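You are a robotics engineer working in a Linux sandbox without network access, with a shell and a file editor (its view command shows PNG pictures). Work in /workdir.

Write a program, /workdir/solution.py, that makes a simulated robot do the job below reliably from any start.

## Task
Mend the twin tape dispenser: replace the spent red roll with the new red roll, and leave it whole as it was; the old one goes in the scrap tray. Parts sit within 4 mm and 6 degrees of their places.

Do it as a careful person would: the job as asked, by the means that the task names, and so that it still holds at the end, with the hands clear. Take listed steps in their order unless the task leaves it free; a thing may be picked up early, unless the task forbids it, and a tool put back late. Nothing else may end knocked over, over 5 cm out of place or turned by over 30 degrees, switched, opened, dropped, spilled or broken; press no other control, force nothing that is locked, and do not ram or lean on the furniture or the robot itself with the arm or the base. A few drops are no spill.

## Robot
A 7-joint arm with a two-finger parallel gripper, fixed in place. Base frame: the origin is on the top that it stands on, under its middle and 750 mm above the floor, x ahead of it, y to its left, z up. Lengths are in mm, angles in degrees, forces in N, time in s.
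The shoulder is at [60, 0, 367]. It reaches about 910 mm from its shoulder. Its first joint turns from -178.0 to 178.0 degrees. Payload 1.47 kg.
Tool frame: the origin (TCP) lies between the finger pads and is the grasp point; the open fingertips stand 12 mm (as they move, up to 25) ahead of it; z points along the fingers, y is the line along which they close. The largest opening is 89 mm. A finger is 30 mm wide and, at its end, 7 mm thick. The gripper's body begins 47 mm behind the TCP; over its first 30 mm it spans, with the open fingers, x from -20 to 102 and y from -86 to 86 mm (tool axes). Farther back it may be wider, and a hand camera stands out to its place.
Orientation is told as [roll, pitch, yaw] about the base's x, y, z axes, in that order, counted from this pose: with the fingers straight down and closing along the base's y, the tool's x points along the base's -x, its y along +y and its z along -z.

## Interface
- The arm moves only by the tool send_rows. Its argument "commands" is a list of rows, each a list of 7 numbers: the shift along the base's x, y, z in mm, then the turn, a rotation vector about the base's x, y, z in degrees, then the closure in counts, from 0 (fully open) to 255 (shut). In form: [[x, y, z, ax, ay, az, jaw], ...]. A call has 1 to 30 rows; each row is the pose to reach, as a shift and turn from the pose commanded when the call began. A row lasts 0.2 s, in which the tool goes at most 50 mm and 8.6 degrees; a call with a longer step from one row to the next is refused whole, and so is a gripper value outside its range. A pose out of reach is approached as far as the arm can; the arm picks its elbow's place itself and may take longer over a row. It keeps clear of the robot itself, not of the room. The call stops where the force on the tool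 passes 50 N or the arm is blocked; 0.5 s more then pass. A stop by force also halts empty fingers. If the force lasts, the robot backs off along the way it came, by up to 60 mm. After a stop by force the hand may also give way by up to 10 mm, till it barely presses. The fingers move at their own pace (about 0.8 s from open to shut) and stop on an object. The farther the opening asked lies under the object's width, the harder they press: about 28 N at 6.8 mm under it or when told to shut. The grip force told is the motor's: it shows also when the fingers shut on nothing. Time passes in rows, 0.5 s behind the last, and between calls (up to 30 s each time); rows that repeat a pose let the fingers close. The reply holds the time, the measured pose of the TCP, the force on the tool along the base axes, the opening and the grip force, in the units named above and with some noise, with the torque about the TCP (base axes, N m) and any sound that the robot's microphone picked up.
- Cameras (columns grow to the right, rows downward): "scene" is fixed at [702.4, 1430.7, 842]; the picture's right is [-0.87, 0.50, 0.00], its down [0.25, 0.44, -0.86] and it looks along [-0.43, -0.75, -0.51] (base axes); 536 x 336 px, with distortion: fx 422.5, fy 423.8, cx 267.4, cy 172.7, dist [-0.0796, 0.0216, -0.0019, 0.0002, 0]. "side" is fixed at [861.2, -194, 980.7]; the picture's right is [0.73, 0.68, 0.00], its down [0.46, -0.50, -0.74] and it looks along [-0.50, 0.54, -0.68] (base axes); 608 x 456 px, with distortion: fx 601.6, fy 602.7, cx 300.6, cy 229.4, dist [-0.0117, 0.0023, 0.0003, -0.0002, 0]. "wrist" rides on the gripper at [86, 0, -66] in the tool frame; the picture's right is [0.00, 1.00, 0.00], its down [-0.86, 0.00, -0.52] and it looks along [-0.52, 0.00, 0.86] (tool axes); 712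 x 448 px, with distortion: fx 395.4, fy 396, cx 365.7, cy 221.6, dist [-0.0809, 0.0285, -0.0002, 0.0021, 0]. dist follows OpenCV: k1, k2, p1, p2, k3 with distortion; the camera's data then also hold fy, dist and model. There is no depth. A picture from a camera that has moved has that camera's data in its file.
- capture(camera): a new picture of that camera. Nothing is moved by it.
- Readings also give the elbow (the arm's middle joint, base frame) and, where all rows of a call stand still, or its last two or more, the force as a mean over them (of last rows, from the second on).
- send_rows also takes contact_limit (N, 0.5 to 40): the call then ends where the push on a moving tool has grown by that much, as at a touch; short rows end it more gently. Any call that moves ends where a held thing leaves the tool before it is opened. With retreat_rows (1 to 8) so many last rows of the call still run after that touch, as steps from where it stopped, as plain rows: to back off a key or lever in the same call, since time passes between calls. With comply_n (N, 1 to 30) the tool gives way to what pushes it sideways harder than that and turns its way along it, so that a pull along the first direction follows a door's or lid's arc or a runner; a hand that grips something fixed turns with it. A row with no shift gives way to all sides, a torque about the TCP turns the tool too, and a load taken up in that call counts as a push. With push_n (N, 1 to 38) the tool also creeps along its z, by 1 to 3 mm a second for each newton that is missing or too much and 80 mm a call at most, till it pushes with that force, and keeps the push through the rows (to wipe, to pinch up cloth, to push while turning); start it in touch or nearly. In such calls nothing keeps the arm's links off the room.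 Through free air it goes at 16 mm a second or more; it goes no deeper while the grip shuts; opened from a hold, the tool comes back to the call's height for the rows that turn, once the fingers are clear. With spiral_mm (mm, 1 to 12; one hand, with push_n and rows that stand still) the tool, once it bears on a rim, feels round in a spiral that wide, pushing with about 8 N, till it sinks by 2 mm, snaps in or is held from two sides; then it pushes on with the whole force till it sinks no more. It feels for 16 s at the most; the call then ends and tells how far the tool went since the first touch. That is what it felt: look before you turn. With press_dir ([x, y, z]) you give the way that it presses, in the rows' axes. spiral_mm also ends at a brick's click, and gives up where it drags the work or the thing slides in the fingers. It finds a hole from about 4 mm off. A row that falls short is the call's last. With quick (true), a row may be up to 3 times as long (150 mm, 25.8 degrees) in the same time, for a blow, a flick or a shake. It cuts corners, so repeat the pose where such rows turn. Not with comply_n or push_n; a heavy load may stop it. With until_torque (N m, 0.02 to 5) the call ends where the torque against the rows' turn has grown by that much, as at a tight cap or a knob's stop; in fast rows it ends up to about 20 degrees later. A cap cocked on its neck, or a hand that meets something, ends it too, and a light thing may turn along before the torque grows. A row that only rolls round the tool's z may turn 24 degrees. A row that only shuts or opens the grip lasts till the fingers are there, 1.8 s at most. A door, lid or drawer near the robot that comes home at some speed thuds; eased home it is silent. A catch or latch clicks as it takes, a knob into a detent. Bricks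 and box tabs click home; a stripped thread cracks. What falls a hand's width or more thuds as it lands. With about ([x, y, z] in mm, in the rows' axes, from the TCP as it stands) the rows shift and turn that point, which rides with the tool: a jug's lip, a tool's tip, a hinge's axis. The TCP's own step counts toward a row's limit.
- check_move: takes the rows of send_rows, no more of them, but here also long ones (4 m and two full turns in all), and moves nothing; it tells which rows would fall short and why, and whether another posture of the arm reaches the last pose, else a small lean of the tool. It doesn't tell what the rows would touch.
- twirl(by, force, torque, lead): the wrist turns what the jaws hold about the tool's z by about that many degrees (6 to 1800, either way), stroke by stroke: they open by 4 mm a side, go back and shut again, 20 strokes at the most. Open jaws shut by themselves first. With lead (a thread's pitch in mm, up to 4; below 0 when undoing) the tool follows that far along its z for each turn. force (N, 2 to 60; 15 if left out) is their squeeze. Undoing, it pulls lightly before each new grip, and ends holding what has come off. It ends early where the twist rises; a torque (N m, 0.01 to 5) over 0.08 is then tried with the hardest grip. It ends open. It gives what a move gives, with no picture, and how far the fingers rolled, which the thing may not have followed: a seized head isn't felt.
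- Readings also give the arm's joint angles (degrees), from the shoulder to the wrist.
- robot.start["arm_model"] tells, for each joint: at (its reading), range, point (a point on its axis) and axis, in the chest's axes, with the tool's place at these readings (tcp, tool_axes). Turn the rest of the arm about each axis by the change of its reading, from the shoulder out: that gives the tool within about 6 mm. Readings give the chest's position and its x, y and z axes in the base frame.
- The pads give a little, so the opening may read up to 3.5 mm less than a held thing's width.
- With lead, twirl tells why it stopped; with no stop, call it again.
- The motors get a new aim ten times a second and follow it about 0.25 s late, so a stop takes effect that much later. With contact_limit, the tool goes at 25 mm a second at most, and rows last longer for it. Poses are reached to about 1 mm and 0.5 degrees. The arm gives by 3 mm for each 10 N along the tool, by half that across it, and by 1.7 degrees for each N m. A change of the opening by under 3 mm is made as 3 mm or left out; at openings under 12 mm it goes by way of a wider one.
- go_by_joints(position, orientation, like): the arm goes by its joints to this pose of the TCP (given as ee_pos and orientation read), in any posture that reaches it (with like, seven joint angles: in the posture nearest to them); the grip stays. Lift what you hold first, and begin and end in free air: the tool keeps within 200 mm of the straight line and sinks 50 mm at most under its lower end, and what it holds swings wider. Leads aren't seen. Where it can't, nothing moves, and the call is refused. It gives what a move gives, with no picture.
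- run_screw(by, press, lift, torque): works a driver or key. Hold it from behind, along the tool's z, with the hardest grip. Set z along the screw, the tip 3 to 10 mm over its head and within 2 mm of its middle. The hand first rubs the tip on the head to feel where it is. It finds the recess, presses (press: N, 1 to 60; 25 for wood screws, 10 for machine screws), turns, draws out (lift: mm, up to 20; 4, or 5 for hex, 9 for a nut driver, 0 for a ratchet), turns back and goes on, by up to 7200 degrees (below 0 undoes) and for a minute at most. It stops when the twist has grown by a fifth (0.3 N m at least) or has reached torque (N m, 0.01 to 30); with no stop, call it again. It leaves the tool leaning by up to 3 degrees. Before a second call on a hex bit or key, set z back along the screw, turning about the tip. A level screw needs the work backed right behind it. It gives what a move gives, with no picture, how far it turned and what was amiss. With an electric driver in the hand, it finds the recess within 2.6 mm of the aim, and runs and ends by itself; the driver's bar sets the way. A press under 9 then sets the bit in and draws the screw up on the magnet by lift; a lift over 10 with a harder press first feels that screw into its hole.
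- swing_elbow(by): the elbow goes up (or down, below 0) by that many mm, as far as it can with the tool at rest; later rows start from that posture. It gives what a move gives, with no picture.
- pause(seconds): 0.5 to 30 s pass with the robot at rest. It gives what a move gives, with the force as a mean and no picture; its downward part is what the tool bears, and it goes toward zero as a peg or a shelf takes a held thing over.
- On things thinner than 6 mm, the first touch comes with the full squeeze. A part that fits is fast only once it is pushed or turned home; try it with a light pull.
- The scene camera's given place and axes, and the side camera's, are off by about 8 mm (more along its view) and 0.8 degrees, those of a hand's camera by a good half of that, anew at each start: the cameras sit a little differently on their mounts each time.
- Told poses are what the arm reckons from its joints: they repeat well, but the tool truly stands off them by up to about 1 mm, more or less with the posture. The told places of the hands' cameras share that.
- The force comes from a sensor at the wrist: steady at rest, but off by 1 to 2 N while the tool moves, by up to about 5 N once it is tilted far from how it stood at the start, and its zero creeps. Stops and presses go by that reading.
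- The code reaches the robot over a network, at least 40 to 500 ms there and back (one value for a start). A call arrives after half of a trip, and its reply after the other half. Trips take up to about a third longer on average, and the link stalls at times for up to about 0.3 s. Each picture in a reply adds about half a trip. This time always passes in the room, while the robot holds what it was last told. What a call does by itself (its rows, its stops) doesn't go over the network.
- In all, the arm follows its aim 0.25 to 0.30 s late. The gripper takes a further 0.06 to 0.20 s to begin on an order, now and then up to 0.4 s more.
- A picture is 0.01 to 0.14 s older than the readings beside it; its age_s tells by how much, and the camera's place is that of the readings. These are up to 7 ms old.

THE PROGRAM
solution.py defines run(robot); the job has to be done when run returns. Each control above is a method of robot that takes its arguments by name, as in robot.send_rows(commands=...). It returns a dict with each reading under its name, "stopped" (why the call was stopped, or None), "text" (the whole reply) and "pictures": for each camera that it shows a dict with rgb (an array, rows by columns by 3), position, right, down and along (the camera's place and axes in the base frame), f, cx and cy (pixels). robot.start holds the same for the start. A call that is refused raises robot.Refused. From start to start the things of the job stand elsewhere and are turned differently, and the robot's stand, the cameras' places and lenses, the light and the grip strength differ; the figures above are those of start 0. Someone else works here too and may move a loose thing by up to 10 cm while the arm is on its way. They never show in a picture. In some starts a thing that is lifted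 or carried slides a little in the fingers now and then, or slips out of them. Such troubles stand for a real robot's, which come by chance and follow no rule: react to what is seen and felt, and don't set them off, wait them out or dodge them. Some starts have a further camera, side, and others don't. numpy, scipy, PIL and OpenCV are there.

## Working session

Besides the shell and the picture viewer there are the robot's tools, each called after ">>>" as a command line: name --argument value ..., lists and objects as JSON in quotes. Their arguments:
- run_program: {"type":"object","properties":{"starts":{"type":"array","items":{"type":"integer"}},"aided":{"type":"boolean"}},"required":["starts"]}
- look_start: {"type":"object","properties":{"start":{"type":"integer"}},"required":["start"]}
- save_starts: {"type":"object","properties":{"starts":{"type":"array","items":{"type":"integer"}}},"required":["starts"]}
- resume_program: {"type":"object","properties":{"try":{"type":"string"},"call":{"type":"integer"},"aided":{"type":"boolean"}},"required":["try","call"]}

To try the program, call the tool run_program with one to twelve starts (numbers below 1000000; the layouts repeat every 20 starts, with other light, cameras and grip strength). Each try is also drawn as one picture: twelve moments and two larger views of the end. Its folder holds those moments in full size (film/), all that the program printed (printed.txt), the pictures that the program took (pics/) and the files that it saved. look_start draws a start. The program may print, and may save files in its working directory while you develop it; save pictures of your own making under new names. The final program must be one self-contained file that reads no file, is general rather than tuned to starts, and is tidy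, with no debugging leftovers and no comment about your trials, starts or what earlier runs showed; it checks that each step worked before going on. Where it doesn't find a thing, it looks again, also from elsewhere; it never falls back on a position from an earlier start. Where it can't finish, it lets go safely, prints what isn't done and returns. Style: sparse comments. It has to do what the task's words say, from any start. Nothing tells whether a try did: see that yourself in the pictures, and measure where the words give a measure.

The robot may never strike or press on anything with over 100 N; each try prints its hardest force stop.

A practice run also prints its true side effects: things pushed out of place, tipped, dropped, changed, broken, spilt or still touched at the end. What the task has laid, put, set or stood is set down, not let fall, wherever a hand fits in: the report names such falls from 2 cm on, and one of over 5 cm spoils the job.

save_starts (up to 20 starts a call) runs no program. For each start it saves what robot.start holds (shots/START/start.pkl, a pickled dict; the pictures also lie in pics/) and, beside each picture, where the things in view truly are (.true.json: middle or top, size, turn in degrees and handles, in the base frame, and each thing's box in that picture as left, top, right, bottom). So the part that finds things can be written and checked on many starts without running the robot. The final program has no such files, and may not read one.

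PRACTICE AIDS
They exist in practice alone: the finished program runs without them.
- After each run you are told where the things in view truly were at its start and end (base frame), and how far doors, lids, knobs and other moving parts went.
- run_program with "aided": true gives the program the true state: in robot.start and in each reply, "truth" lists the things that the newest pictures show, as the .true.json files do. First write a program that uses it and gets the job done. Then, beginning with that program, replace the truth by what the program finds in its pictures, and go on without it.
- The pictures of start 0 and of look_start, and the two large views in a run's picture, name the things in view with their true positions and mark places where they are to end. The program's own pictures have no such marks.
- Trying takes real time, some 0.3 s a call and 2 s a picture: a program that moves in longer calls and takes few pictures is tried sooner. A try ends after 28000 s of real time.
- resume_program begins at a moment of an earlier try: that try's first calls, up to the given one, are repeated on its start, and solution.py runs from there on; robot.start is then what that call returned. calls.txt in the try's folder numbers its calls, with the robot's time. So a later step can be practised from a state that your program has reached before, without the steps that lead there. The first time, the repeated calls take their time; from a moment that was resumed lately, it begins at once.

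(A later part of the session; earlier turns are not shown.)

>>> run_program --starts '[300,303,306,309,312,315]' --aided true

```text
start 300: the program ran to its end; ended at 433 s after 274 calls; force stops 0; side effects: none; picture: runs/058_start300/film.png
truly, at the start (base frame, mm): ribbed spool middle [180.0, 391.0, 54.0], turned 64.0 degrees; ribbed spool middle [180.0, 329.0, 54.0], turned 67.0 degrees; green roll middle [180.0, 391.0, 54.0], turned 64.0 degrees; spool clip middle [180.0, 391.0, 74.0], turned 90.0 degrees; red roll middle [240.0, 200.0, 20.0], turned 159.0 degrees; spool clip middle [180.0, 329.0, 74.0], turned 90.0 degrees; dust hood middle [179.0, 360.0, 77.0], turned 90.0 degrees; spent red roll middle [180.0, 329.0, 54.0], turned 67.0 degrees; scrap tray top [190.0, 522.0, 14.0], turned 90.0 degrees; full tape roll middle [-67.0, 343.0, 6.0], turned 90.0 degrees; tape dispenser leaflet middle [-56.0, 699.0, 133.0], turned 89.0 degrees; adapter lead middle [-273.0, 438.0, -36.0]; tape dispenser middle [16.0, 174.0, 22.0], turned 91.0 degrees; twin tape dispenser middle [200.0, 360.0, 37.0], turned 90.0 degrees; tape work board middle [180.0, 380.0, 5.0], turned 90.0 degrees
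truly, at the end (base frame, mm): ribbed spool middle [179.0, 391.0, 54.0], turned 10.0 degrees; ribbed spool middle [180.0, 329.0, 54.0], turned -180.0 degrees; green roll middle [179.0, 391.0, 54.0], turned 10.0 degrees; spool clip middle [179.0, 391.0, 74.0], turned 90.0 degrees; red roll middle [180.0, 329.0, 54.0], turned 0.0 degrees; spool clip middle [180.0, 329.0, 74.0], turned 90.0 degrees; dust hood middle [179.0, 360.0, 77.0], turned 90.0 degrees; spent red roll middle [152.0, 524.0, 24.0], turned 161.0 degrees; scrap tray top [190.0, 522.0, 14.0], turned 90.0 degrees; twin tape dispenser middle [200.0, 360.0, 37.0], turned 90.0 degrees; tape work board middle [180.0, 380.0, 5.0], turned 90.0 degrees; scrap tray middle [190.0, 522.0, 24.0], turned 90.0 degrees; tape dispenser middle [16.0, 174.0, 22.0], turned 91.0 degrees; full tape roll middle [-67.0, 343.0, 6.0], turned 90.0 degrees
truly, parts that move: top pedestal drawer slides from 0 (shut) to 405 (open) mm: 0 at the start, 0 to 0 on the way, 0 at the end
The new red roll is in, clip and hood are back on, and the spent roll is in the tray.

start 303: the program ran to its end; ended at 397 s after 281 calls; force stops 0; side effects: none; picture: runs/058_start303/film.png
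truly, at the start (base frame, mm): ribbed spool middle [441.0, -230.0, 54.0], turned -30.0 degrees; ribbed spool middle [379.0, -230.0, 54.0], turned -27.0 degrees; green roll middle [441.0, -230.0, 54.0], turned -30.0 degrees; spool clip middle [441.0, -230.0, 74.0], turned 0.0 degrees; red roll middle [296.0, -156.0, 20.0], turned 178.0 degrees; spool clip middle [379.0, -230.0, 74.0], turned 0.0 degrees; dust hood middle [410.0, -229.0, 77.0], turned 0.0 degrees; spent red roll middle [379.0, -230.0, 54.0], turned -27.0 degrees; scrap tray top [572.0, -240.0, 14.0], turned 0.0 degrees; twin tape dispenser middle [410.0, -250.0, 37.0], turned 0.0 degrees; tape work board middle [430.0, -230.0, 5.0], turned 0.0 degrees; scrap tray middle [572.0, -240.0, 24.0], turned 0.0 degrees; tape spool middle [224.0, -52.0, 33.0], turned 28.0 degrees; nearly used-up tape roll middle [221.0, -52.0, 33.0], turned 16.0 degrees; tape dispenser middle [224.0, -66.0, 22.0], turned 1.0 degrees; full tape roll middle [393.0, 17.0, 6.0], turned 0.0 degrees
truly, at the end (base frame, mm): ribbed spool middle [440.0, -229.0, 54.0], turned 87.0 degrees; ribbed spool middle [379.0, -229.0, 54.0], turned -90.0 degrees; green roll middle [440.0, -229.0, 54.0], turned 87.0 degrees; spool clip middle [440.0, -229.0, 74.0], turned 1.0 degrees; red roll middle [379.0, -229.0, 54.0], turned -90.0 degrees; spool clip middle [378.0, -229.0, 74.0], turned 0.0 degrees; dust hood middle [409.0, -228.0, 77.0], turned 1.0 degrees; spent red roll middle [574.0, -201.0, 24.0], turned 71.0 degrees; scrap tray top [572.0, -240.0, 14.0], turned 0.0 degrees; twin tape dispenser middle [409.0, -249.0, 37.0], turned 1.0 degrees; tape work board middle [430.0, -230.0, 5.0], turned 0.0 degrees; scrap tray middle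 [572.0, -240.0, 24.0], turned 0.0 degrees; tape spool middle [224.0, -52.0, 33.0], turned 28.0 degrees; nearly used-up tape roll middle [221.0, -52.0, 33.0], turned 16.0 degrees; tape dispenser middle [224.0, -66.0, 22.0], turned 1.0 degrees; full tape roll middle [393.0, 17.0, 6.0], turned 0.0 degrees
truly, parts that move: top pedestal drawer slides from 0 (shut) to 405 (open) mm: 0 at the start, 0 to 0 on the way, 0 at the end; cable hatch flap turns from 0 (shut) to 100 (open) degrees: 37 at the start, 37 to 37 on the way, 37 at the end
The new red roll is in, clip and hood are back on, and the spent roll is in the tray.

start 306: the program ran to its end; ended at 447 s after 294 calls; force stops 0; side effects: none; picture: runs/058_start306/film.png
truly, at the start (base frame, mm): ribbed spool middle [441.0, -30.0, 54.0], turned -26.0 degrees; ribbed spool middle [379.0, -30.0, 54.0], turned -23.0 degrees; green roll middle [441.0, -30.0, 54.0], turned -26.0 degrees; spool clip middle [441.0, -30.0, 74.0], turned 0.0 degrees; red roll middle [295.0, -97.0, 20.0], turned 78.0 degrees; spool clip middle [379.0, -30.0, 74.0], turned 0.0 degrees; dust hood middle [410.0, -29.0, 77.0], turned 0.0 degrees; spent red roll middle [379.0, -30.0, 54.0], turned -23.0 degrees; scrap tray top [572.0, -40.0, 14.0], turned 0.0 degrees; twin tape dispenser middle [410.0, -50.0, 37.0], turned 0.0 degrees; tape work board middle [430.0, -30.0, 5.0], turned 0.0 degrees
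truly, at the end (base frame, mm): ribbed spool middle [441.0, -30.0, 54.0], turned 88.0 degrees; ribbed spool middle [380.0, -30.0, 54.0], turned -90.0 degrees; green roll middle [441.0, -30.0, 54.0], turned 88.0 degrees; spool clip middle [441.0, -30.0, 74.0], turned 0.0 degrees; red roll middle [380.0, -30.0, 54.0], turned -90.0 degrees; spool clip middle [379.0, -30.0, 74.0], turned 0.0 degrees; dust hood middle [410.0, -29.0, 77.0], turned 0.0 degrees; spent red roll middle [574.0, -4.0, 24.0], turned 70.0 degrees; scrap tray top [573.0, -40.0, 14.0], turned 0.0 degrees; twin tape dispenser middle [410.0, -50.0, 37.0], turned 0.0 degrees; tape work board middle [430.0, -30.0, 5.0], turned 0.0 degrees; scrap tray middle [573.0, -40.0, 24.0], turned 0.0 degrees; tape spool middle [224.0, 148.0, 33.0], turned 28.0 degrees; nearly used-up tape roll middle [221.0, 148.0, 33.0], turned 16.0 degrees; tape dispenser middle [224.0, 134.0, 22.0], turned 1.0 degrees; full tape roll middle [393.0, 217.0, 6.0], turned 0.0 degrees
truly, parts that move: top pedestal drawer slides from 0 (shut) to 405 (open) mm: 0 at the start, 0 to 0 on the way, 0 at the end; cable hatch flap turns from 0 (shut) to 100 (open) degrees: 37 at the start, 37 to 37 on the way, 37 at the end
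free_spool: the fingers met something before the spent roll
The new red roll is in, clip and hood are back on, and the spent roll is in the tray.

start 309: the program ran to its end; ended at 417 s after 280 calls; force stops 0; side effects: none; picture: runs/058_start309/film.png
truly, at the start (base frame, mm): ribbed spool middle [180.0, 391.0, 54.0], turned 64.0 degrees; ribbed spool middle [180.0, 329.0, 54.0], turned 67.0 degrees; green roll middle [180.0, 391.0, 54.0], turned 64.0 degrees; spool clip middle [180.0, 391.0, 74.0], turned 90.0 degrees; red roll middle [267.0, 223.0, 20.0], turned 152.0 degrees; spool clip middle [180.0, 329.0, 74.0], turned 90.0 degrees; dust hood middle [179.0, 360.0, 77.0], turned 90.0 degrees; spent red roll middle [180.0, 329.0, 54.0], turned 67.0 degrees; scrap tray top [190.0, 522.0, 14.0], turned 90.0 degrees; scrap tray middle [190.0, 522.0, 24.0], turned 90.0 degrees; twin tape dispenser middle [200.0, 360.0, 37.0], turned 90.0 degrees; tape work board middle [180.0, 380.0, 5.0], turned 90.0 degrees; tape dispenser leaflet middle [-102.0, 641.0, 133.0], turned 94.0 degrees; full tape roll middle [-67.0, 343.0, 6.0], turned 90.0 degrees; blue cleaning cloth middle [163.0, 646.0, -147.0], its own corners [[306.0, 520.0, -147.0], [292.0, 780.0, -147.0], [29.0, 768.0, -147.0], [43.0, 509.0, -146.0]], 100% lying open
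truly, at the end (base frame, mm): ribbed spool middle [180.0, 391.0, 54.0], turned 177.0 degrees; ribbed spool middle [179.0, 329.0, 54.0], turned 0.0 degrees; green roll middle [180.0, 391.0, 54.0], turned 177.0 degrees; spool clip middle [180.0, 391.0, 74.0], turned 90.0 degrees; red roll middle [179.0, 329.0, 54.0], turned 0.0 degrees; spool clip middle [180.0, 329.0, 74.0], turned 90.0 degrees; dust hood middle [179.0, 360.0, 77.0], turned 90.0 degrees; spent red roll middle [153.0, 523.0, 24.0], turned 160.0 degrees; scrap tray top [190.0, 522.0, 14.0], turned 90.0 degrees; twin tape dispenser middle [200.0, 360.0, 37.0], turned 90.0 degrees; tape work board middle [180.0, 380.0, 5.0], turned 90.0 degrees; scrap tray middle [190.0, 522.0, 24.0], turned 90.0 degrees; tape dispenser middle [16.0, 174.0, 22.0], turned 91.0 degrees; full tape roll middle [-67.0, 343.0, 6.0], turned 90.0 degrees; tape dispenser leaflet middle [-102.0, 641.0, 133.0], turned 94.0 degrees
truly, parts that move: top pedestal drawer slides from 0 (shut) to 405 (open) mm: 0 at the start, 0 to 0 on the way, 0 at the end; cable hatch flap turns from 0 (shut) to 100 (open) degrees: 37 at the start, 37 to 37 on the way, 37 at the end
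The new red roll is in, clip and hood are back on, and the spent roll is in the tray.

start 312: the program ran to its end; ended at 592 s after 375 calls; force stops 0; side effects: none; picture: runs/058_start312/film.png
truly, at the start (base frame, mm): ribbed spool middle [230.0, 441.0, 54.0], turned 67.0 degrees; ribbed spool middle [230.0, 379.0, 54.0], turned 68.0 degrees; green roll middle [230.0, 441.0, 54.0], turned 67.0 degrees; spool clip middle [230.0, 441.0, 74.0], turned 90.0 degrees; red roll middle [267.0, 220.0, 16.0], turned 86.0 degrees; spool clip middle [230.0, 379.0, 74.0], turned 90.0 degrees; dust hood middle [229.0, 410.0, 77.0], turned 90.0 degrees; spent red roll middle [230.0, 379.0, 54.0], turned 68.0 degrees; scrap tray top [240.0, 572.0, 14.0], turned 90.0 degrees; twin tape dispenser middle [250.0, 410.0, 37.0], turned 90.0 degrees; tape work board middle [230.0, 430.0, 5.0], turned 90.0 degrees; scrap tray middle [240.0, 572.0, 24.0], turned 90.0 degrees; full tape roll middle [-17.0, 393.0, 6.0], turned 90.0 degrees; tape dispenser leaflet middle [-34.0, 691.0, 133.0], turned 95.0 degrees; tape spool middle [51.0, 224.0, 33.0], turned 118.0 degrees; nearly used-up tape roll middle [51.0, 221.0, 33.0], turned 106.0 degrees
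truly, at the end (base frame, mm): ribbed spool middle [228.0, 439.0, 54.0], turned -180.0 degrees; ribbed spool middle [229.0, 378.0, 54.0], turned 1.0 degrees; green roll middle [228.0, 439.0, 54.0], turned -180.0 degrees; spool clip middle [228.0, 439.0, 74.0], turned 91.0 degrees; red roll middle [229.0, 378.0, 54.0], turned -179.0 degrees; spool clip middle [229.0, 377.0, 74.0], turned 91.0 degrees; dust hood middle [228.0, 408.0, 77.0], turned 91.0 degrees; spent red roll middle [203.0, 572.0, 24.0], turned 161.0 degrees; scrap tray top [240.0, 572.0, 14.0], turned 90.0 degrees; twin tape dispenser middle [249.0, 409.0, 37.0], turned 91.0 degrees; tape work board middle [230.0, 430.0, 5.0], turned 90.0 degrees; scrap tray middle [240.0, 572.0, 24.0], turned 90.0 degrees; tape spool middle [51.0, 224.0, 33.0], turned 118.0 degrees; nearly used-up tape roll middle [51.0, 221.0, 33.0], turned 106.0 degrees; tape dispenser middle [66.0, 224.0, 22.0], turned 91.0 degrees; full tape roll middle [-17.0, 393.0, 6.0], turned 90.0 degrees
truly, parts that move: top pedestal drawer slides from 0 (shut) to 405 (open) mm: 0 at the start, 0 to 0 on the way, 0 at the end; cable hatch flap turns from 0 (shut) to 100 (open) degrees: 37 at the start, 37 to 37 on the way, 37 at the end
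seat_roll: the part slipped out of the fingers
refit_hood: the hood has moved
refit_hood: there is no room to take the hood
refit_hood: there is no room to take the hood
The new red roll is in, clip and hood are back on, and the spent roll is in the tray.

start 315: the program ran to its end; ended at 515 s after 290 calls; force stops 0; side effects: none; picture: runs/058_start315/film.png
truly, at the start (base frame, mm): green roll middle [230.0, 441.0, 54.0], turned 65.0 degrees; spool clip middle [230.0, 441.0, 74.0], turned 90.0 degrees; red roll middle [132.0, 435.0, 18.0], turned 38.0 degrees; spool clip middle [230.0, 379.0, 74.0], turned 90.0 degrees; dust hood middle [229.0, 410.0, 77.0], turned 90.0 degrees; spent red roll middle [230.0, 379.0, 54.0], turned 65.0 degrees; scrap tray top [240.0, 572.0, 14.0], turned 90.0 degrees; twin tape dispenser middle [250.0, 410.0, 37.0], turned 90.0 degrees; tape work board middle [230.0, 430.0, 5.0], turned 90.0 degrees; scrap tray middle [240.0, 572.0, 24.0], turned 90.0 degrees; tape dispenser middle [66.0, 224.0, 22.0], turned 91.0 degrees; nearly used-up tape roll middle [51.0, 221.0, 33.0], turned 106.0 degrees
truly, at the end (base frame, mm): ribbed spool middle [228.0, 439.0, 54.0], turned -180.0 degrees; ribbed spool middle [229.0, 377.0, 54.0], turned 1.0 degrees; green roll middle [228.0, 439.0, 54.0], turned -180.0 degrees; spool clip middle [228.0, 439.0, 74.0], turned 90.0 degrees; red roll middle [229.0, 377.0, 54.0], turned -179.0 degrees; spool clip middle [229.0, 377.0, 74.0], turned 91.0 degrees; dust hood middle [227.0, 408.0, 77.0], turned 90.0 degrees; spent red roll middle [202.0, 571.0, 24.0], turned 163.0 degrees; scrap tray top [240.0, 572.0, 14.0], turned 90.0 degrees; twin tape dispenser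 middle [248.0, 408.0, 37.0], turned 90.0 degrees; tape work board middle [230.0, 430.0, 5.0], turned 90.0 degrees; scrap tray middle [240.0, 572.0, 24.0], turned 90.0 degrees; tape spool middle [51.0, 224.0, 33.0], turned 118.0 degrees; nearly used-up tape roll middle [51.0, 221.0, 33.0], turned 106.0 degrees; tape dispenser middle [66.0, 224.0, 22.0], turned 91.0 degrees; full tape roll middle [-17.0, 393.0, 6.0], turned 90.0 degrees
truly, parts that move: top pedestal drawer slides from 0 (shut) to 405 (open) mm: 0 at the start, 0 to 0 on the way, 0 at the end
The new red roll is in, clip and hood are back on, and the spent roll is in the tray.
```

```bash
cd /workdir && python3 dev/sum.py 058; sed -n '/REFIT_HOOD/,$p' runs/058_start312/out.txt
```

```text
== 058_start300
  refit_hoo  260 407.1 check_hold [ 0.3 -0. 22.9] hood at [ -0.5 20.5 166.3] rise 90 err [-0.4 -0.2 0. ] tilt 0 [0.28, 0.44, 0.36] SLID [ 0. -0. 4.3]
  refit_hoo  265 419.3 feel True short [-0.2 0. 4.7] f [-0.2 -1.2 0.8]
== 058_start303
== 058_start306
  survey_be  21 25.8 spot True 0.94/1 new roll at [-115.4 -46.9 9.6] rise 90 err [ -0.5 1.1 -10.4] tilt 0
  free_spoo !! TROUBLE 75 109.6 the fingers met something before the spent roll ['free_spool', 'free_spool', 'bring_to_stand', 'stand_in_tray', 'take']
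  seat_roll  217 324.3 check_hold [-1.3 0.1 48.7] new roll at [-30.6 19.9 97.9] rise -0 err [ 0.2 -0. -1.1] tilt 90 [0.71, 0.92, 0.87] SLID [-0.1 0.1 6.2]
== 058_start309
  survey_be  23 27.3 spot False 0.00/1
  survey_be  25 30.2 spot True 0.93/1 new roll at [-140.7 -70.3 9.6] rise -90 err [ -3.5 -3.2 -10.4] tilt 0
  refit_hoo  266 391.3 check_hold [ 0.2 -0. 21.5] hood at [ 0.1 20.5 167.1] rise 90 err [-0.8 -0.5 -0.2] tilt 0 [0.44, 0.44, 0.44] SLID [ 0. -0. 3.5]
== 058_start312
  survey_be  22 25.2 spot True 0.94/1 new roll at [-190.1 -16.9 15.9] rise 76 err [ 0. -0.5 -0.1] tilt 15
  survey_be  26 29.8 spot True 0.91/2 new roll at [-190.5 -16.3 16. ] rise 75 err [-0.4 0.1 -0. ] tilt 15
  park_clip  65 87.4 check_hold [-4.2 0. 41.6] clip at [304.8 -16. 54.1] rise -0 err [ 1.9 0.7 -5.9] tilt 93 [0.33, 0.45, 0.45] SLID [-2.3 0. 5.5]
  fit_spool  117 168.8 spot True 0.91/2 new roll at [-189.7 -14.8 16. ] rise 75 err [-0.6 -0.1 -0. ] tilt 15
  seat_roll  204 296.6 ['stopped in row 3: the held thing left the tool; the commanded pose is now the measured one'] [-0.4, -0.8, -0.3]
  seat_roll !! TROUBLE 204 296.6 the part slipped out of the fingers ['seat_roll', 'lift', 'move', 'read', 'halt']
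  seat_roll  223 319.2 check_hold [-0.2 0.1 49. ] new roll at [-30.9 20.3 97.6] rise 0 err [0.4 0.3 0.6] tilt 90 [0.81, 0.98, 0.76] SLID [0. 0.1 6.4]
  refit_hoo !! TROUBLE 279 403.9 the hood has moved ['refit_hood', 'take']
  refit_hoo  299 443.6 choose False
  refit_hoo  306 464.6 drag_clear False
  refit_hoo !! TROUBLE 306 464.6 there is no room to take the hood ['refit_hood', 'take']
  refit_hoo  321 492.7 choose False
  refit_hoo  329 514.8 drag_clear False
  refit_hoo !! TROUBLE 329 514.8 there is no room to take the hood ['refit_hood', 'take']
  refit_hoo  358 566.1 feel True short [ 0.7 1. 23.5] f [-0.6 -0.9 0.2]
  refit_hoo  361 571.4 feel True short [-0.1 0.7 3.6] f [-0.6 -0.2 -0.4]
== 058_start315
  survey_be  23 32.2 spot True 0.86/1 new roll at [ 25. 119.2 17.5] rise 72 err [-0.5 2.3 -0.5] tilt 19
  survey_be  27 38.5 spot True 0.93/2 new roll at [ 25.3 117.8 17.5] rise 71 err [-0.2 0.9 -0.5] tilt 19
  fit_spool  120 209.3 spot True 0.87/2 new roll at [ 28.3 115.5 17.6] rise 71 err [-0.2 0.7 -0.4] tilt 19
REFIT_HOOD 268 389.0
   270 392.5 check_dispenser True rise 90 err [-0.3  0.7  0. ] tilt 0 [0.99]
   275 400.0 spot True 0.98/2 hood at [301.1  92.2  62.3] rise 90 err [-0.2  0.  -0. ] tilt 0
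   276 400.0 choose az -90 lean -0 then None
!! TROUBLE 279 403.9 the hood has moved ['refit_hood', 'take']
   283 409.6 check_dispenser True rise 90 err [-0.7  0.6 -0. ] tilt 0 [0.99]
   288 417.2 spot True 0.57/2 hood at [329.    8.6  62.3] rise 90 err [ 1. -0. -0.] tilt 0
   292 422.9 spot True 0.59/4 hood at [329.    8.5  62.3] rise 90 err [ 1.  -0.2 -0. ] tilt 0
   299 443.6 spot True 0.87/2 hood at [328.2   8.7  62.3] rise 90 err [ 0.2  0.1 -0. ] tilt 0
   299 443.6 choose False
   300 443.6 choose az -2 lean 25 then None
   303 459.2 feel True short [-0.2  0.4  4.3] f [-0.1 -1.3 -0.4]
   306 464.6 drag_clear False
!! TROUBLE 306 464.6 there is no room to take the hood ['refit_hood', 'take']
   309 468.5 check_dispenser True rise 90 err [-0.5  0.8  0. ] tilt 0 [0.99]
   314 478.9 spot True 0.70/2 hood at [306.   10.   62.3] rise 90 err [ 0.2  0.8 -0. ] tilt 0
   321 492.7 spot True 0.77/4 hood at [305.9  10.1  62.3] rise 90 err [ 0.1  0.8 -0. ] tilt 0
   321 492.7 choose False
   322 492.7 choose az -2 lean 25 then None
   326 509.4 feel True short [0.5 0.5 4.2] f [-0.6 -1.6  0. ]
   329 514.8 drag_clear False
!! TROUBLE 329 514.8 there is no room to take the hood ['refit_hood', 'take']
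   332 518.7 check_dispenser True rise 90 err [-0.5  0.5  0. ] tilt 0 [1.0]
   337 528.9 spot True 0.70/2 hood at [288.7  10.2  62.3] rise 90 err [-0.   0.6  0. ] tilt 0
   342 540.5 spot True 0.76/4 hood at [288.7  10.1  62.3] rise 90 err [-0.   0.5 -0. ] tilt 0
   343 540.5 choose az -89 lean -0 then None
   349 549.9 take [-0.5 -0.  17.8] hood at [288.4  10.   62.3] rise 90 err [-0.4  0.4 -0. ] tilt 0 w 10.0 [1.0]
   carry hood [(180, 188)] 188
   353 556.3 check_hold [-0.5  0.  18.8] hood at [ -0.1  20.7 169.3] rise 90 err [ 0.1  0.2 -1. ] tilt 1 [0.36, 0.36, 0.36]
   353 556.3 check_dispenser True rise 90 err [-0.2  0.6  0. ] tilt 0 [0.98]
   355 562.9 feel True short [-0.5  0.5 24.4] f [-0.8 -0.4 -0.7]
   358 566.1 feel True short [ 0.7  1.  23.5] f [-0.6 -0.9  0.2]
   361 571.4 feel True short [-0.1  0.7  3.6] f [-0.6 -0.2 -0.4]
       371 586.3 ['heard: snap'] [-2.3, -5.1, 28.7]
   372 587.1 press True hood at [ -0.6  20.8 103.8] rise 89
STEP_BACK 374 591.0
cpu 79.365697813
```

```bash
cd /workdir && cat dev/src/e_bench.py
```

```text
# ---------------------------------------------------------------- finding, taking and putting

class Grip(namedtuple("Grip", "cost p R opening width then")):
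    def dearer(self, by):
        return self._replace(cost=self.cost + by)


COST = attrgetter("cost")
AXES = np.array([pointing(az, rise) for rise in range(-90, 91, 22) for az in
                 np.linspace(0, 360, 1 + int(16 * np.cos(np.radians(rise))), endpoint=False)])
SPINS = turn(np.outer(np.arange(0, 180, 15), UP))
TIPPED = (SPINS[:, None] @ turn(np.outer((0, -35, 35), X))).reshape(-1, 3, 3)
FACES = (SPINS[:6, None] @ Rotation.create_group("O").as_matrix()).reshape(-1, 3, 3)
MOUNT_VIEWS = [((0, -96, 160), 90, 0), ((0, -70, 145), 60, 25), ((0, -40, 155), 0, 0),
               ((0, -10, 160), -90, -20), ((0, 0, 160), -90, 0)]
OVERVIEWS = [((-90, 20, 290), -90), ((-40, 50, 280), 0), ((130, 10, 290), -90),
             ((270, 10, 230), 0, 30), ((60, -10, 260), 60), ((-60, 130, 280), -30)]


class Bench:
    """What is known of the things on the bench, and the skills to find and move them."""

    def __init__(self, robot):
        self.robot, self.arm = robot, Arm(robot)
        self.white, self.mount = None, np.zeros(6)
        self.dispenser, self.tray = Thing("dispenser", DISPENSER), Thing("tray", TRAY)
        self.hood, self.clip = Thing("hood", HOOD), Thing("clip", CLIP)
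        self.spent, self.new = Thing("spent roll", SPENT_ROLL + SPOOL), Thing("new roll", NEW_ROLL)
        self.spool = Thing("spool", SPOOL)
        green_roll, green_clip = Thing("green roll", GREEN_ROLL), Thing("green clip", CLIP)
        self.seats = {self.hood: (HANDLE_SEAT, np.eye(3)), self.clip: (CLIP_SEAT, np.eye(3)),
                      self.spent: (AXLE_SEAT, pointing(180, 0)), green_roll: ((31, 20, 54), pointing(180, 0)),
                      green_clip: ((31, 20, 74), np.eye(3))}
        self.things = [self.dispenser, self.tray, self.new, self.spool, *self.seats]
        self.room = [Thing("stand", ROBOT_STAND, np.zeros(3))]
        self.frame = None
        self.held = self.in_hand = self.source = None
        self.tried = []

    def aim(self, az, lean=0.0):
        return self.dispenser.R @ aim(az, lean)

    def others(self, *things):
        if self.held:
            self.held.p, self.held.R = self.arm.pos + self.arm.rot @ self.in_hand.p, self.arm.rot @ self.in_hand.R
        return [t for t in self.things if t.p is not None and t not in things]

    def look(self):
        picture = self.robot.capture(camera="wrist")["pictures"]["wrist"]
        if self.white is None and self.frame:
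            self.white = white_of(picture["rgb"])
        fingers = Thing("fingers", finger_shape(self.arm.width), self.arm.pos, self.arm.rot)
        return View(picture, self.white, self.mount, [fingers, self.room[0]])

    def clearance(self, points, p, R, but=None):
        points = p + points @ R.T
        return min(t.gap(points) for t in self.others(self.held, but) + self.room)

    def route(self, p, R, levels, margin):
        """A swing toward a pose that starts and ends at least at these levels; None if it is not free."""
        arm, kinematics = self.arm, self.arm.kinematics
        points = hand_cloud(arm.width)
        if self.held:
            points = np.vstack([points, self.in_hand.p + cloud(self.held.shape) @ self.in_hand.R.T])
        start, end = (np.r_[q[:2], max(q[2], level)] for q, level in zip((arm.p, p), levels))
        if min(self.clearance(points, start, arm.R), self.clearance(points, end, R)) < margin:
            return None
        q0, q1 = kinematics.inverse(start, arm.R, arm.joints), kinematics.posture(end, R)[1]
        if q0 is None or q1 is None:
            return None
        legs = [q0] + kinematics.legs(q0, q1)
        way = [q for a, b in zip(legs, legs[1:]) for q in np.linspace(a, b, 9)[1:]]
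        free = all(self.clearance(points, *kinematics.forward(q)[:2]) >= margin for q in way)
        return (start, end, legs) if free else None

    def travel(self, p, R, detours=3):
        """Go to a pose, over everything that is in the way. A held part is carried as low as may be."""
        arm = self.arm
        levels = min(arm.p[2], p[2]) + np.arange(0, 300, 20)
        for top in levels:
            if route := self.route(p, R, (top, top), 12):
                break
        else:
            raise Trouble("there is no free way for the hand")
        if self.held:
            lower = (self.route(p, R, (top, low), 18) for low in levels if p[2] - 20 < low < top)
            route = next(filter(None, lower), route)
        start, end, legs = route
        if start[2] > arm.p[2]:
            arm.lift(start[2] - arm.p[2], step=25)
        for q in legs[1:-1]:
            if not arm.swing(q, *arm.kinematics.forward(q)[:2]):
                if not detours:
                    raise Trouble("the arm finds no way")
                return self.travel(p, R, detours - 1)
        arm.swing(legs[-1], end, R)
        if end[2] > p[2] and arm.move(p, step=5, limit=5):
            raise Trouble("the hand met something on its way down")

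    def view_from(self, place, az, lean=0):
        self.travel(self.dispenser.at(*place), self.aim(az, lean))
        return self.look()

    def set_dispenser(self, p, R):
        self.dispenser.p, self.dispenser.R = np.r_[p[:2], 0], turn(UP * bearing(R[:, 0]))
        for thing, (place, axes) in self.seats.items():
            thing.p, thing.R = self.dispenser.at(*place), self.dispenser.R @ axes

    def guess_dispenser(self):
        """Find the dispenser roughly with the fixed cameras, or else by a sweep of the hand's."""
        views = [View(self.robot.capture(camera=name)["pictures"][name]) for name in self.robot.start["pictures"]]
        for heading in (60, 20, -20, -60, 100, None):
            merit, p, yaw = survey(views)
            if merit > 0.08:
                self.set_dispenser(p, turn(UP * yaw))
                self.frame = self.dispenser.moved(self.dispenser.p)
                return
            if heading is not None:
                self.travel(turn(UP * heading) @ [430, 0, 420], aim(heading + 60))
                views.append(self.look())
        raise Trouble("the dispenser is not to be seen")

    def find_dispenser(self):
        shape = DISPENSER_SHUT if self.hood in self.seats else DISPENSER
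        offsets = np.insert(np.mgrid[-96:97:16, -96:97:16].reshape(2, -1).T, 2, 0, axis=1)
        for place in ((20, -10, 300), (-50, 40, 330), (70, -60, 330)):
            views, others = [self.view_from(place, -90)], [self.held] if self.held else []
            guess = search(Thing("", shape), views, others, self.dispenser.p + offsets,
                           turn(np.outer(range(-24, 25, 8), UP)) @ self.dispenser.R, [8, 8, 0, 0, 0, 5])
            found, share = fit(self.dispenser.moved(guess.p, guess.R), views, others, [10, 10, 0.1, 0.1, 0.1, 8], 16)
            if share > 0.6:
                return self.set_dispenser(found.p, found.R)
        raise Trouble("the dispenser's marks are not to be seen")

    def calibrate(self):
        """Measure how the camera sits on the hand, from the dispenser's marks seen from all round."""
        views = [self.view_from(*pose) for pose in MOUNT_VIEWS]
        found, share = fit(self.dispenser, views, [], [6, 6, 0.3, 0.1, 0.1, 2], 30, calibrate=True)
        if share < 0.7:
            self.mount[:] = 0
            raise Trouble("the views of the dispenser disagree")
        self.set_dispenser(found.p, found.R)
        self.frame = self.dispenser.moved(self.dispenser.p)
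        self.room[1:] = [Thing("ground", GROUND, self.frame.p, self.frame.R),
                         Thing("leaflet", LEAFLET_ROOM, self.frame.at(0, 140, 0), self.frame.R @ turn(X * -24))]

    def check_dispenser(self, view):
        """Follow the dispenser's small slides; false if it is not where it was."""
        others = self.others(self.dispenser, self.hood)
        found, share = fit(self.dispenser, [view], others, [1.5, 1.5, 0.05, 0.02, 0.02, 1], 10)
        if view.camera()[1][2, 2] > -0.7:  # a grazing view is too vague to correct by
            return share > 0.4 and np.linalg.norm(found.p - self.dispenser.p) < 4
        if share > 0.5:
            self.set_dispenser(found.p, found.R)
        return share > 0.5

    def measure_dispenser(self):
        for _ in range(2):
            view = self.view_from((0, 0, 170), -90)
            if self.check_dispenser(view):
                return view
            self.find_dispenser()
        raise Trouble("the dispenser does not stay put")

    def measure_tray(self):
        guess = self.tray
        if guess.p is None:
            guess = guess.moved(self.dispenser.at(*TRAY_PLACE), self.dispenser.R)
        offsets = np.insert(np.mgrid[-96:97:24, -96:97:24].reshape(2, -1).T, 2, 0, axis=1)
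        for height, az in ((210, -90), (300, -60)):
            self.travel(guess.at(0, 10, height), self.aim(az))
            views, others = [self.look()], self.others(self.tray)
            rough = search(guess, views, others, guess.p + offsets, SPINS[:1] @ guess.R, [10, 10, 0, 0, 0, 10])
            for start in (guess, rough):
                found, share = fit(start, views, others, [5, 5, 0.1, 0.1, 0.1, 5], 16)
                if share > 0.45 and likeness(found, views, others) > 0.85:
                    self.tray.p, self.tray.R = found.p, found.R
                    return
        raise Trouble("the tray is not to be seen")

    def over_tray(self, thing):
        return (np.abs((thing.p - self.tray.p) @ self.tray.R)[:2] < [42, 62]).all()

    def plausible(self, find):
        """Whether a find is at a likely height, is no drawing on the leaflet and, if the hood, is upright."""
        upright = find.shape is not HOOD or find.axis[2] > 0.8
        return upright and -6 < find.squared().bottom < 95 and self.room[-1].gap(find.p[None]) > 0

    def spot(self, thing, views):
        """Look for a thing in some views, first where it was; gives the merit of the find, or 0."""
        others = self.others(thing)
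        opaque = [t for t in others if t is not self.hood]
        turns = TIPPED if thing is self.hood else FACES if thing is self.clip else AXES

        def guesses():
            if thing.p is not None:
                yield thing
                yield search(thing, views, others, thing.p[None], np.tile(thing.R, (10, 1, 1)), [6, 6, 3, 14, 14, 14])
            for view in views:
                origin = view.camera()[0]
                for ray in patches(thing, view, opaque):
                    places = origin + np.outer((np.arange(10, 130, 13) - origin[2]) / ray[2], ray)
                    if (np.abs((places[2] - self.frame.at(50, 60, 0)) @ self.frame.R) < [400, 200, 99]).all():
                        found = search(thing, views, others, places, turns, [4, 4, 5, 10, 10, 10])
                        yield found
                        if thing.shape[-1] is SPOOL[-1]:
                            yield found.moved(found.p, found.R @ turn(X * 180))

        best_merit, best = 0.62 - 0.05 * len(views), None
        for count, guess in enumerate(guesses()):
            found, merit = match(guess, views, others, [4, 4, 3, 6, 6, 6], 10)
            if merit > best_merit and self.plausible(found):
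                best_merit, best = merit, found
            if best_merit > (0.75, 0.68, 1)[min(count, 2)]:
                break
        if best is None:
            return 0
        if thing in (self.hood, self.clip) and (best.R * thing.R)[:, :2].sum() < 0:
            best.R = best.R @ HALF_TURN
        square = best.squared()
        leans = thing is not self.hood and np.linalg.norm(turn_vector(square.R @ best.R.T)) > 6
        for rest, tilt, needed in ((square, 0.02, 0.85 if leans else 0.55), (best, 1, 0.55)):
            levels = [TRAY_FLOOR] if self.over_tray(rest) else [0, BOARD_TOP] + [WELL_RIM] * (thing is self.new)
            level = min(levels, key=lambda z: abs(z - rest.bottom))
            if abs(level - rest.bottom) < 7:
                rest = rest.moved(rest.p + UP * (level - rest.bottom))
                found, merit = match(rest, views, others, [3, 3, 0.02, tilt, tilt, 3], 6)
                if merit > needed * best_merit:
                    best = found
                    break
        thing.p, thing.R = best.p, best.R
        return best_merit

    def views_of(self, p, az):
        """Two pictures of a place from above, taken side by side; none if there is no room."""
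        points, posture = hand_cloud(self.arm.width), self.arm.kinematics.posture
        for lean, swerve in product((0, -18, -35), (0, 45, -45, 90, -90, 135, -135, 180)):
            R = self.aim(az + swerve, lean)
            places = [p + R @ [15, side, min(-115, p[2] - 150)] for side in (-35, 35)]
            if all(self.clearance(points, q, R) > 15 and posture(q, R)[0] < 80 for q in places):
                return [self.travel(q, R) or self.look() for q in places]
        return []

    def inspect(self, thing, az):
        """Look closely at the place where a thing was, from a second side too if in doubt."""
        p, R, views = thing.p, thing.R, []
        for side in (az, 0 if az else -90):
            thing.p, thing.R = p, R
            views += self.views_of(p, side)
            merit = self.spot(thing, views) if views else 0
            if merit > 0.75:
                break
        return merit

    def find(self, thing, az=0):
        """Measure a loose thing from close by, after a search of the bench if it is not there."""
        overviews = iter(OVERVIEWS)
        for _ in range(5):
            was = thing.p
            if was is not None and self.inspect(thing, az):
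                if np.linalg.norm((thing.p - was)[:2]) < 45:
                    return
                continue
            if not any(self.spot(thing, [self.view_from(*pose)]) for pose in overviews):
                break
        raise Trouble(f"the {thing.name} is not to be seen")

    def choose(self, thing, grips):
        """The cheapest grip that has room, is in reach and has not been tried, or None."""
        rated, clouds = [], {}
        for grip in grips:
            if grip.opening not in clouds:
                clouds[grip.opening] = hand_cloud(grip.opening)
            points = clouds[grip.opening]
            tips = points[:, 2] > -5
            body = self.clearance(points[~tips], grip.p, grip.R, thing)
            room = min(body - 4, self.clearance(points[tips], grip.p, grip.R, thing))
            repeats = sum(np.linalg.norm(grip.p - p) < 15 and np.linalg.norm(turn_vector(grip.R @ R.T)) < 25
                          for p, R in self.tried)
            if room > -3 and repeats < 3:
                rated.append(grip.dearer(20 * max(0, 1.5 - room) + max(0, 25 - body) + 40 * repeats))
        posture = self.arm.kinematics.posture
        rated = [g.dearer(0.4 * posture(g.p, g.R)[0] + 0.01 * posture(g.p + UP * 70, g.R)[0] ** 2)
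                 for g in sorted(rated, key=COST)[:25]]
        for grip in sorted(rated, key=COST):
            if grip.cost < np.inf and self.arm.reaches(grip.p - UP * 5, grip.R):
                return grip
        return None

    def drag_clear(self, thing):
        """Draw a thing away from what hems it in, with the fingertips on its top."""
        arm = self.arm
        ways = turn(np.outer(range(0, 360, 15), UP)) @ X
        low = np.r_[thing.p[:2], thing.bottom + 12]
        free = np.minimum(cast(self.others(thing) + self.room, low, ways)[0], 100) @ ways
        way = unit(free + 200 * unit((self.frame.at(90, 20, 0) - low) * [1, 1, 0]))
        points = thing.p + cloud(thing.shape[:2]) @ thing.R.T
        top = points[points[:, 2] > points[:, 2].max() - 1].mean(axis=0)
        touches = []
        for az, (lean, edge) in product(range(0, 360, 45), ((0, 0), (25, -15))):
            R = aim(bearing(way) + az, lean)
            touches.append(Grip(lean + az % 180 / 9, top - R @ [edge, 0, fingertip(0)], R, 0, 0, None))
        if not (touch := self.choose(thing, touches)):
            return
        arm.open(0)
        self.travel(touch.p + UP * 25, touch.R)
        if arm.feel(touch.p - UP * 5):
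            arm.shift(UP * -1)
            arm.shift(way * 22, step=2, limit=8)
        arm.lift(25, step=5)

    def take(self, thing, grips):
        """Grasp a thing at its known pose by the best of grips(thing), after a last look from close by."""
        arm = self.arm
        grip = self.choose(thing, grips(thing))
        if not grip:
            if thing not in self.seats:
                self.drag_clear(thing)
            raise Trouble(f"there is no room to take the {thing.name}")
        self.tried.append((grip.p, grip.R))
        off_overhang = (thing.p - np.clip(thing.p, OVERHANG.lo, OVERHANG.hi)) * [1, 1, 0]
        way_out = unit(off_overhang) * max(0, thing.radius + 6 - np.linalg.norm(off_overhang))
        back = UP * 18 - grip.R[:, 2] * 20 + way_out / 3
        arm.open(grip.opening)
        self.travel(grip.p + back, grip.R)
        view, was, axes = self.look(), thing.p, grip.R.T @ thing.R
        if thing in self.seats:
            if not self.check_dispenser(view):
                raise Trouble("the dispenser has moved")
        else:
            found, merit = match(thing, [view], self.others(thing), [3, 3, 0.3, 0.3, 0.3, 3], 14)
            if merit < 0.4 or np.linalg.norm(found.p - was) > 5:
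                raise Trouble(f"the {thing.name} has moved")
            shift, sight = found.p - was, unit(was - view.camera()[0])
            thing.p = was + (shift - sight * (shift @ sight)) * [1, 1, 0]
        p = grip.p + thing.p - was
        arm.shift(thing.p - was - (back - UP * back[2]) * 0.3)
        if arm.feel(p, step=3):
            if np.linalg.norm(arm.pos - p) > 3.5:
                raise Trouble(f"the fingers met something before the {thing.name}")
            arm.shift(UP * 0.7)
        arm.heard, pos = "", arm.pos
        if not arm.shut_on(grip.width):
            arm.open(grip.opening)
            raise Trouble(f"the fingers missed the {thing.name}")
        self.held, self.in_hand = thing, thing.moved((thing.p - pos) @ grip.R * [1, 0, 1], axes)
        self.tried.pop()
        self.source = thing.p + way_out, grip.R
        if way_out.any():
            arm.lift(22)
            arm.shift(way_out, step=6)
        return grip

    def check_hold(self, view, play=(3, 0.1, 5, 0.5, 2, 0.5)):
        """Measure how far the held thing has slid in the fingers."""
        others, rot = self.others(self.held), self.arm.rot
        best_merit, upright = 0.1, aim(bearing(rot[:, 1]) + 90)
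        for sag in (0, 6, 12):
            found, merit = match(self.held.moved(self.held.p - UP * sag), [view], others, play, 20, upright)
            merit *= 1 - sag / 100
            if merit > best_merit:
                best_merit, self.in_hand = merit, found.moved((found.p - self.arm.pos) @ rot, rot.T @ found.R)
            if best_merit > 0.7:
                break

    def hand_for(self, centre, R):
        return centre - R @ self.in_hand.p

    def rest_at(self, place, R):
        """Where the held thing's middle is when it rests on a place, with the hand's axes at R."""
        return place - UP * self.in_hand.moved(np.zeros(3), R @ self.in_hand.R).bottom

    def release(self, spare=10):
        arm = self.arm
        self.others()
        self.held = None
        arm.open(arm.width + spare)
        arm.lift(12, back=28)

    def lower_onto(self, place, R, play=(3, 0.1, 5, 0.5, 2, 0.5)):
        """Set the held thing on a place, still holding it; false if something else is there."""
        self.travel(self.hand_for(self.rest_at(place, R), R) + UP * 35, R)
        self.check_hold(self.look(), play)
        p = self.hand_for(self.rest_at(place, R), R)
        self.arm.move(np.r_[p[:2], self.arm.p[2]])
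        return self.arm.feel(p - UP * 12) and self.arm.pos[2] - p[2] < 8

    def feel_in(self, centre, slack, pattern):
        """Lower the held thing to its seat, feeling round where it stops too high; true if it got in."""
        arm = self.arm
        p, pattern, offset = self.hand_for(centre, arm.R), iter(pattern), np.zeros(3)
        for _ in range(14):
            arm.shift(np.r_[(p + offset - arm.pos)[:2], 0])
            idle, arm.heard = arm.force, ""
            arm.feel(p + offset - UP * 3)
            if arm.pos[2] - p[2] < slack:
                return True
            push = (arm.force - idle) * [1, 1, 0]
            arm.shift(UP * 5)
            if np.linalg.norm(push) > 1.5:
                offset = offset + unit(push) * 1.1
            elif (step := next(pattern, None)) is not None:
                offset = self.dispenser.R @ [*step, 0]
            else:
                break
        return False

    def insert(self, hover, slack, pattern):
        """Insert the held thing. hover() brings it over its seat, measures anew and gives the seat."""
        if not any(self.feel_in(hover(), slack, pattern[:count]) for count in (2, 4, None)):
            raise Trouble(f"the {self.held.name} does not go in")

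    def press_on(self, top, az, opening):
        """Press a part home with the fingertips, at a point on its top."""
        arm, p = self.arm, top + UP * fingertip(opening)
        arm.open(opening)
        self.travel(p + UP * 22, self.aim(az))
        arm.heard = ""
        snapped = arm.feel(p - UP * 10) and arm.press("snap", 9)
        arm.lift(30, step=40)
        return snapped or "snap" in arm.heard

    def recover(self):
        """Put back whatever is held and bring the hand clear."""
        arm = self.arm
        if self.held and not arm.holding:
            self.others()
            p, home = self.held.p, self.source[0]
            self.held.p = home if np.linalg.norm((p - home)[:2]) < 25 else np.r_[p[:2], 25]
            self.held = None
            arm.open(30)
            arm.read(self.robot.pause(seconds=1.5))
        if self.held:
            p, R = self.source
            if arm.p[2] < self.hand_for(p, R)[2] + 50:
                arm.lift(25, step=8)
            self.travel(self.hand_for(p, R) + UP * 35, R)
            self.let_go()
        elif arm.p[2] < 150:
            arm.lift(20, back=20)

    def let_go(self):
        """Set what is held down right where the hand is."""
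        if self.held:
            self.arm.feel(self.arm.pos * [1, 1, 0], step=3)
            self.release()
```

```bash
cd /workdir && cat dev/src/a_head.py dev/src/b_shapes.py
```

```text
"""Replace the spent red roll of the twin tape dispenser.

Bench frame: origin under the dispenser's middle, X along the axles toward the tray, Y to the back.
A hand pose is told by az, the side that its camera is on, and lean (above 0 the camera is on top).
"""
from collections import namedtuple
from itertools import product
from operator import attrgetter

import cv2
import numpy as np
from scipy.optimize import least_squares
from scipy.spatial.transform import Rotation

X, Y, UP = np.eye(3)
FINGERS_DOWN = np.diag([-1.0, 1.0, -1.0])
HALF_TURN = np.diag([-1.0, -1.0, 1.0])
FULL_OPENING, WRIST_LENGTH = 88.9, 247


class Trouble(Exception):
    """A step did not work."""


class OutOfReach(Trouble):
    """The arm fell short of a pose."""


def turn(vector):
    return Rotation.from_rotvec(np.asarray(vector, float), degrees=True).as_matrix()


def turn_vector(R):
    return Rotation.from_matrix(R).as_rotvec(degrees=True)


def wrap(angle):
    return (angle + 180) % 360 - 180


def unit(v):
    return v / np.maximum(np.linalg.norm(v, axis=-1, keepdims=True), 1e-9)


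def bearing(v):
    return np.degrees(np.arctan2(v[1], v[0]))


def elevation(v):
    return np.degrees(np.arcsin(np.clip(v[2], -1, 1)))


def aim(az, lean=0.0):
    return turn(UP * (az - 180)) @ turn(Y * lean) @ FINGERS_DOWN


def pointing(az, rise):
    """Axes whose z has this bearing and elevation."""
    return turn(UP * az) @ turn(Y * (90 - rise))


def fingertip(opening):
    """How far the fingertips stand ahead of the TCP."""
    return np.interp(opening, [0, 20, 40, 55, 70, 89], [25, 25.3, 24.2, 22.1, 18.5, 12])


# ---------------------------------------------------------------- shapes

RED, ORANGE, YELLOW, GREEN, BLUE, BLACK, PLAIN, UNKNOWN = range(8)
Solid = namedtuple("Solid", "colour lo hi round sharp")


def block(colour, x, y, z, sharp=True):
    lo, hi = np.sort(np.array([x, y, z], float), axis=1).T
    return Solid(colour, lo, hi, False, sharp)


def disc(colour, radius, z, sharp=True):
    return block(colour, (-radius, radius), (-radius, radius), z, sharp)._replace(round=True)


def roll_shape(colour, radius):
    return [disc(colour, radius, (-9.5, 9.5)), disc(PLAIN, 16.6, (-9.55, 9.55))]


def lane_marks(colour, x):
    return [block(colour, (x - 13, x + 13), (-37.9, -28.9), (46.8, 47)),
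            block(PLAIN, (x - 14, x + 14), (-59.4, -50.4), (54, 59)),
            block(colour, (x - 14, x + 14), (-60.5, -59.4), (28, 48), False)]


def finger_shape(opening):
    tip, w = fingertip(opening), opening / 2
    tiers = [((-0.5, 9), (-14, 0.5)), ((-0.5, 16), (-34, -14)), ((-3, 40), (-75, -34))]
    return [block(UNKNOWN, (-16, 16), side * (w + np.array(y)), tip + np.array(z), False)
            for y, z in tiers for side in (-1, 1)]


def both_sides(colour, x, y, z, sharp=True):
    return [block(colour, side * np.array(x), y, z, sharp) for side in (-1, 1)]


NEW_ROLL, SPENT_ROLL, GREEN_ROLL = roll_shape(RED, 26.9), roll_shape(RED, 18.4), roll_shape(GREEN, 27)
SPOOL = [disc(BLACK, 15, (9.5, 15)), disc(BLACK, 12.5, (-8, 9.5)), disc(BLACK, 2.3, (-24, 24))]
CLIP = ([block(ORANGE, (-24.5, 24.5), (-8.9, 8.9), (10.2, 17.2))]
        + both_sides(ORANGE, (18, 24.5), (-8.9, 8.9), (-9.3, 10.2))
        + both_sides(ORANGE, (18.5, 24), (-2.4, 2.4), (-16, -9.3)))
HOOD = [block(BLUE, (-4.8, 4.8), (-15.4, 15.4), (-7.6, 7.6)),
        block(PLAIN, (-66, 66), (-35, 35), (-62.3, -7.6), False)]
TRAY = ([block(YELLOW, (-48, 48), (-68, 68), (10, 14), False)]
        + both_sides(YELLOW, (47, 49), (-69, 69), (10, 36), False)
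        + both_sides(YELLOW, (47, 50), (-58, 58), (34, 37))
        + [block(YELLOW, (-49, 49), (side * 67, side * 69), (10, 36), False) for side in (-1, 1)]
        + [block(YELLOW, (-38, 38), (side * 67, side * 70), (34, 37)) for side in (-1, 1)])
DISPENSER = ([block(BLUE, (-62, 62), y, (10, top), False)
              for y, top in (((-59.3, -49), 58.8), ((-49, -26), 46.7), ((-26, 53), 20), ((53, 62), 56))]
             + [block(BLUE, x, y, (20, top), False) for x in ((-62, -48), (-14, 14), (48, 62))
                for y, top in (((-26, -6), 52), ((-6, 53), 63))]
             + lane_marks(RED, -31) + lane_marks(GREEN, 31))
DISPENSER_SHUT = DISPENSER[:2] + DISPENSER[-6:] + both_sides(ORANGE, (6.5, 55.5), (11, 29), (84, 91))
GROUND = [block(PLAIN, (-900, 900), (-900, 900), (-90, 0)), block(PLAIN, (-180, 220), (-75, 115), (0, 10))]
LEAFLET_ROOM = [block(PLAIN, (20, 600), (0, 150), (0, 300))]
OVERHANG = block(PLAIN, (-137, 137), (-137, 215), (69, 102))
ROBOT_STAND = [disc(PLAIN, 130, (0, 69)), OVERHANG, block(PLAIN, (-130, 130), (-70, 70), (102, 420)),
               block(PLAIN, (-130, -70), (145, 205), (102, 900))]

# Places in the bench frame.
TRAY_PLACE = np.array([162.0, 10.0, 0.0])
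AXLE_SEAT, CLIP_SEAT, HANDLE_SEAT = (-31, 20, 54), (-31, 20, 74), (0, 20.7, 104.3)
OVER_WELL = (-35, 23, 73.5)
HOOD_SPOTS, CLIP_SPOTS = [(298, 98), (298, 75)], [(300, -12), (300, -45)]
TRAY_FRONT, TRAY_MIDDLE, TRAY_BACK = -23, -12, 38
BOARD_TOP, TRAY_FLOOR, WELL_RIM = 10, 14, 64


def cloud(shape, pitch=6):
    """Points all over a shape's surface."""
    parts = []
    for solid in shape:
        ticks = [np.linspace(a, b, 2 + int((b - a) / pitch)) for a, b in zip(solid.lo, solid.hi)]
        q = np.stack(np.meshgrid(*ticks), axis=-1).reshape(-1, 3)
        q = q[((q == solid.lo) | (q == solid.hi)).any(axis=1)]
        if solid.round:
            q[:, :2] *= solid.hi[0] / np.maximum(np.hypot(q[:, :1], q[:, 1:2]), solid.hi[0])
        parts.append(q)
    return np.vstack(parts)


def hand_cloud(opening):
    body = [block(UNKNOWN, (-20, 104), (-46, 46), (-90, -47)), block(UNKNOWN, (-48, 48), (-55, 55), (-250, -77))]
    return np.vstack([cloud(finger_shape(opening)), cloud(body, 14)])


class Thing:
    """A shape at a pose."""

    def __init__(self, name, shape, p=None, R=None):
        self.name, self.shape, self.p = name, shape, p
        self.R = np.eye(3) if R is None else R

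    def moved(self, p, R=None):
        return Thing(self.name, self.shape, p, self.R if R is None else R)

    def at(self, x, y, z):
        return self.p + self.R @ [x, y, z]

    @property
    def axis(self):
        return self.R[:, 2]

    @property
    def radius(self):
        return max(np.linalg.norm(np.maximum(-s.lo, s.hi)[int(s.round):]) for s in self.shape if s.sharp)

    @property
    def bottom(self):
        return self.p[2] + (cloud(self.shape) @ self.R[2]).min()

    def squared(self):
        """The thing set exactly on the face or rim that is lowest."""
        up = self.R[2]
        sides = [*np.eye(3), *-np.eye(3)] + [unit(up * [1, 1, 0])] * self.shape[0].round
        side = max(sides, key=up.dot)
        pivot = unit(np.cross(self.R @ side, UP))
        return self.moved(self.p, turn(pivot * (90 - elevation(self.R @ side))) @ self.R)

    def gap(self, points):
        """The least distance of some points from the thing; below 0 inside it."""
        q = (points - self.p) @ self.R
        least = np.inf
        for solid in self.shape:
            out = np.maximum(solid.lo - q, q - solid.hi)
            if solid.round:
                out = np.c_[np.hypot(q[:, 0], q[:, 1]) - solid.hi[0], out[:, 2]]
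            least = min(least, (np.linalg.norm(np.maximum(out, 0), axis=1) + np.minimum(out.max(axis=1), 0)).min())
        return least


def pierce(shape, o, d):
    """Where rays (components on the first axis) first meet a shape: distance and solid's index."""
    depth = np.full(np.broadcast(o[0], d[0]).shape, np.inf, np.float32)
    index = np.full(depth.shape, -1)
    d = np.where(np.abs(d) < 1e-6, 1e-6, d)
    for k, solid in enumerate(shape):
        near, far = 0.0, np.inf
        for i in (2,) if solid.round else (0, 1, 2):
            a, b = (solid.lo[i] - o[i]) / d[i], (solid.hi[i] - o[i]) / d[i]
            near, far = np.maximum(near, np.minimum(a, b)), np.minimum(far, np.maximum(a, b))
        if solid.round:
            a, b = d[0] ** 2 + d[1] ** 2, o[0] * d[0] + o[1] * d[1]
            root = np.sqrt(np.maximum(b * b - a * (o[0] ** 2 + o[1] ** 2 - solid.hi[0] ** 2), 0))
            near, far = np.maximum(near, (-b - root) / a), np.minimum(far, (root - b) / a)
        hit = (near < far) & (near < depth)
        depth, index = np.where(hit, near, depth), np.where(hit, k, index)
    return depth, index


def cast(things, origin, rays):
    """Distance and colour of what rays meet first; the colour is -1 where they meet nothing."""
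    depth, colour = np.full(len(rays), np.inf), np.full(len(rays), -1)
    for thing in things:
        d, index = pierce(thing.shape, ((origin - thing.p) @ thing.R)[:, None], (rays @ thing.R).T)
        colour = np.where(d < depth, np.array([s.colour for s in thing.shape])[index], colour)
        depth = np.minimum(depth, d)
    return depth, colour


def outline(solid, eye):
    """Points and tangents along a solid's edges, as seen from a point in its own axes."""
    lo, hi = solid.lo, solid.hi
    lines, points, tangents = [], [], []
    if solid.round:
        r = hi[0]
        angles = np.linspace(0, 2 * np.pi, int(4 * r), endpoint=False)
        ring = np.c_[np.cos(angles), np.sin(angles), 0 * angles]
        points += [ring * r + UP * z for z in (lo[2], hi[2])]
        tangents += [np.cross(UP, ring)] * 2
        spread = np.arccos(min(1, r / max(np.hypot(*eye[:2]), 1e-6)))
        for a in np.radians(bearing(eye)) + np.array([-spread, spread]):
            lines.append((np.array([r * np.cos(a), r * np.sin(a), lo[2]]), 2))
    else:
        for i in range(3):
            for corner in ((0, 0), (0, 1), (1, 0), (1, 1)):
                lines.append((np.where(np.insert(corner, i, 0), hi, lo), i))
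    for start, i in lines:
        length = hi[i] - lo[i] - 3
        if length > 0:
            steps = 1.5 + length * (np.arange(n := int(length / 1.5) + 1) + 0.5) / n
            points.append(start + np.outer(steps, np.eye(3)[i]))
            tangents.append(np.tile(np.eye(3)[i], (n, 1)))
    return np.vstack(points), np.vstack(tangents)
```

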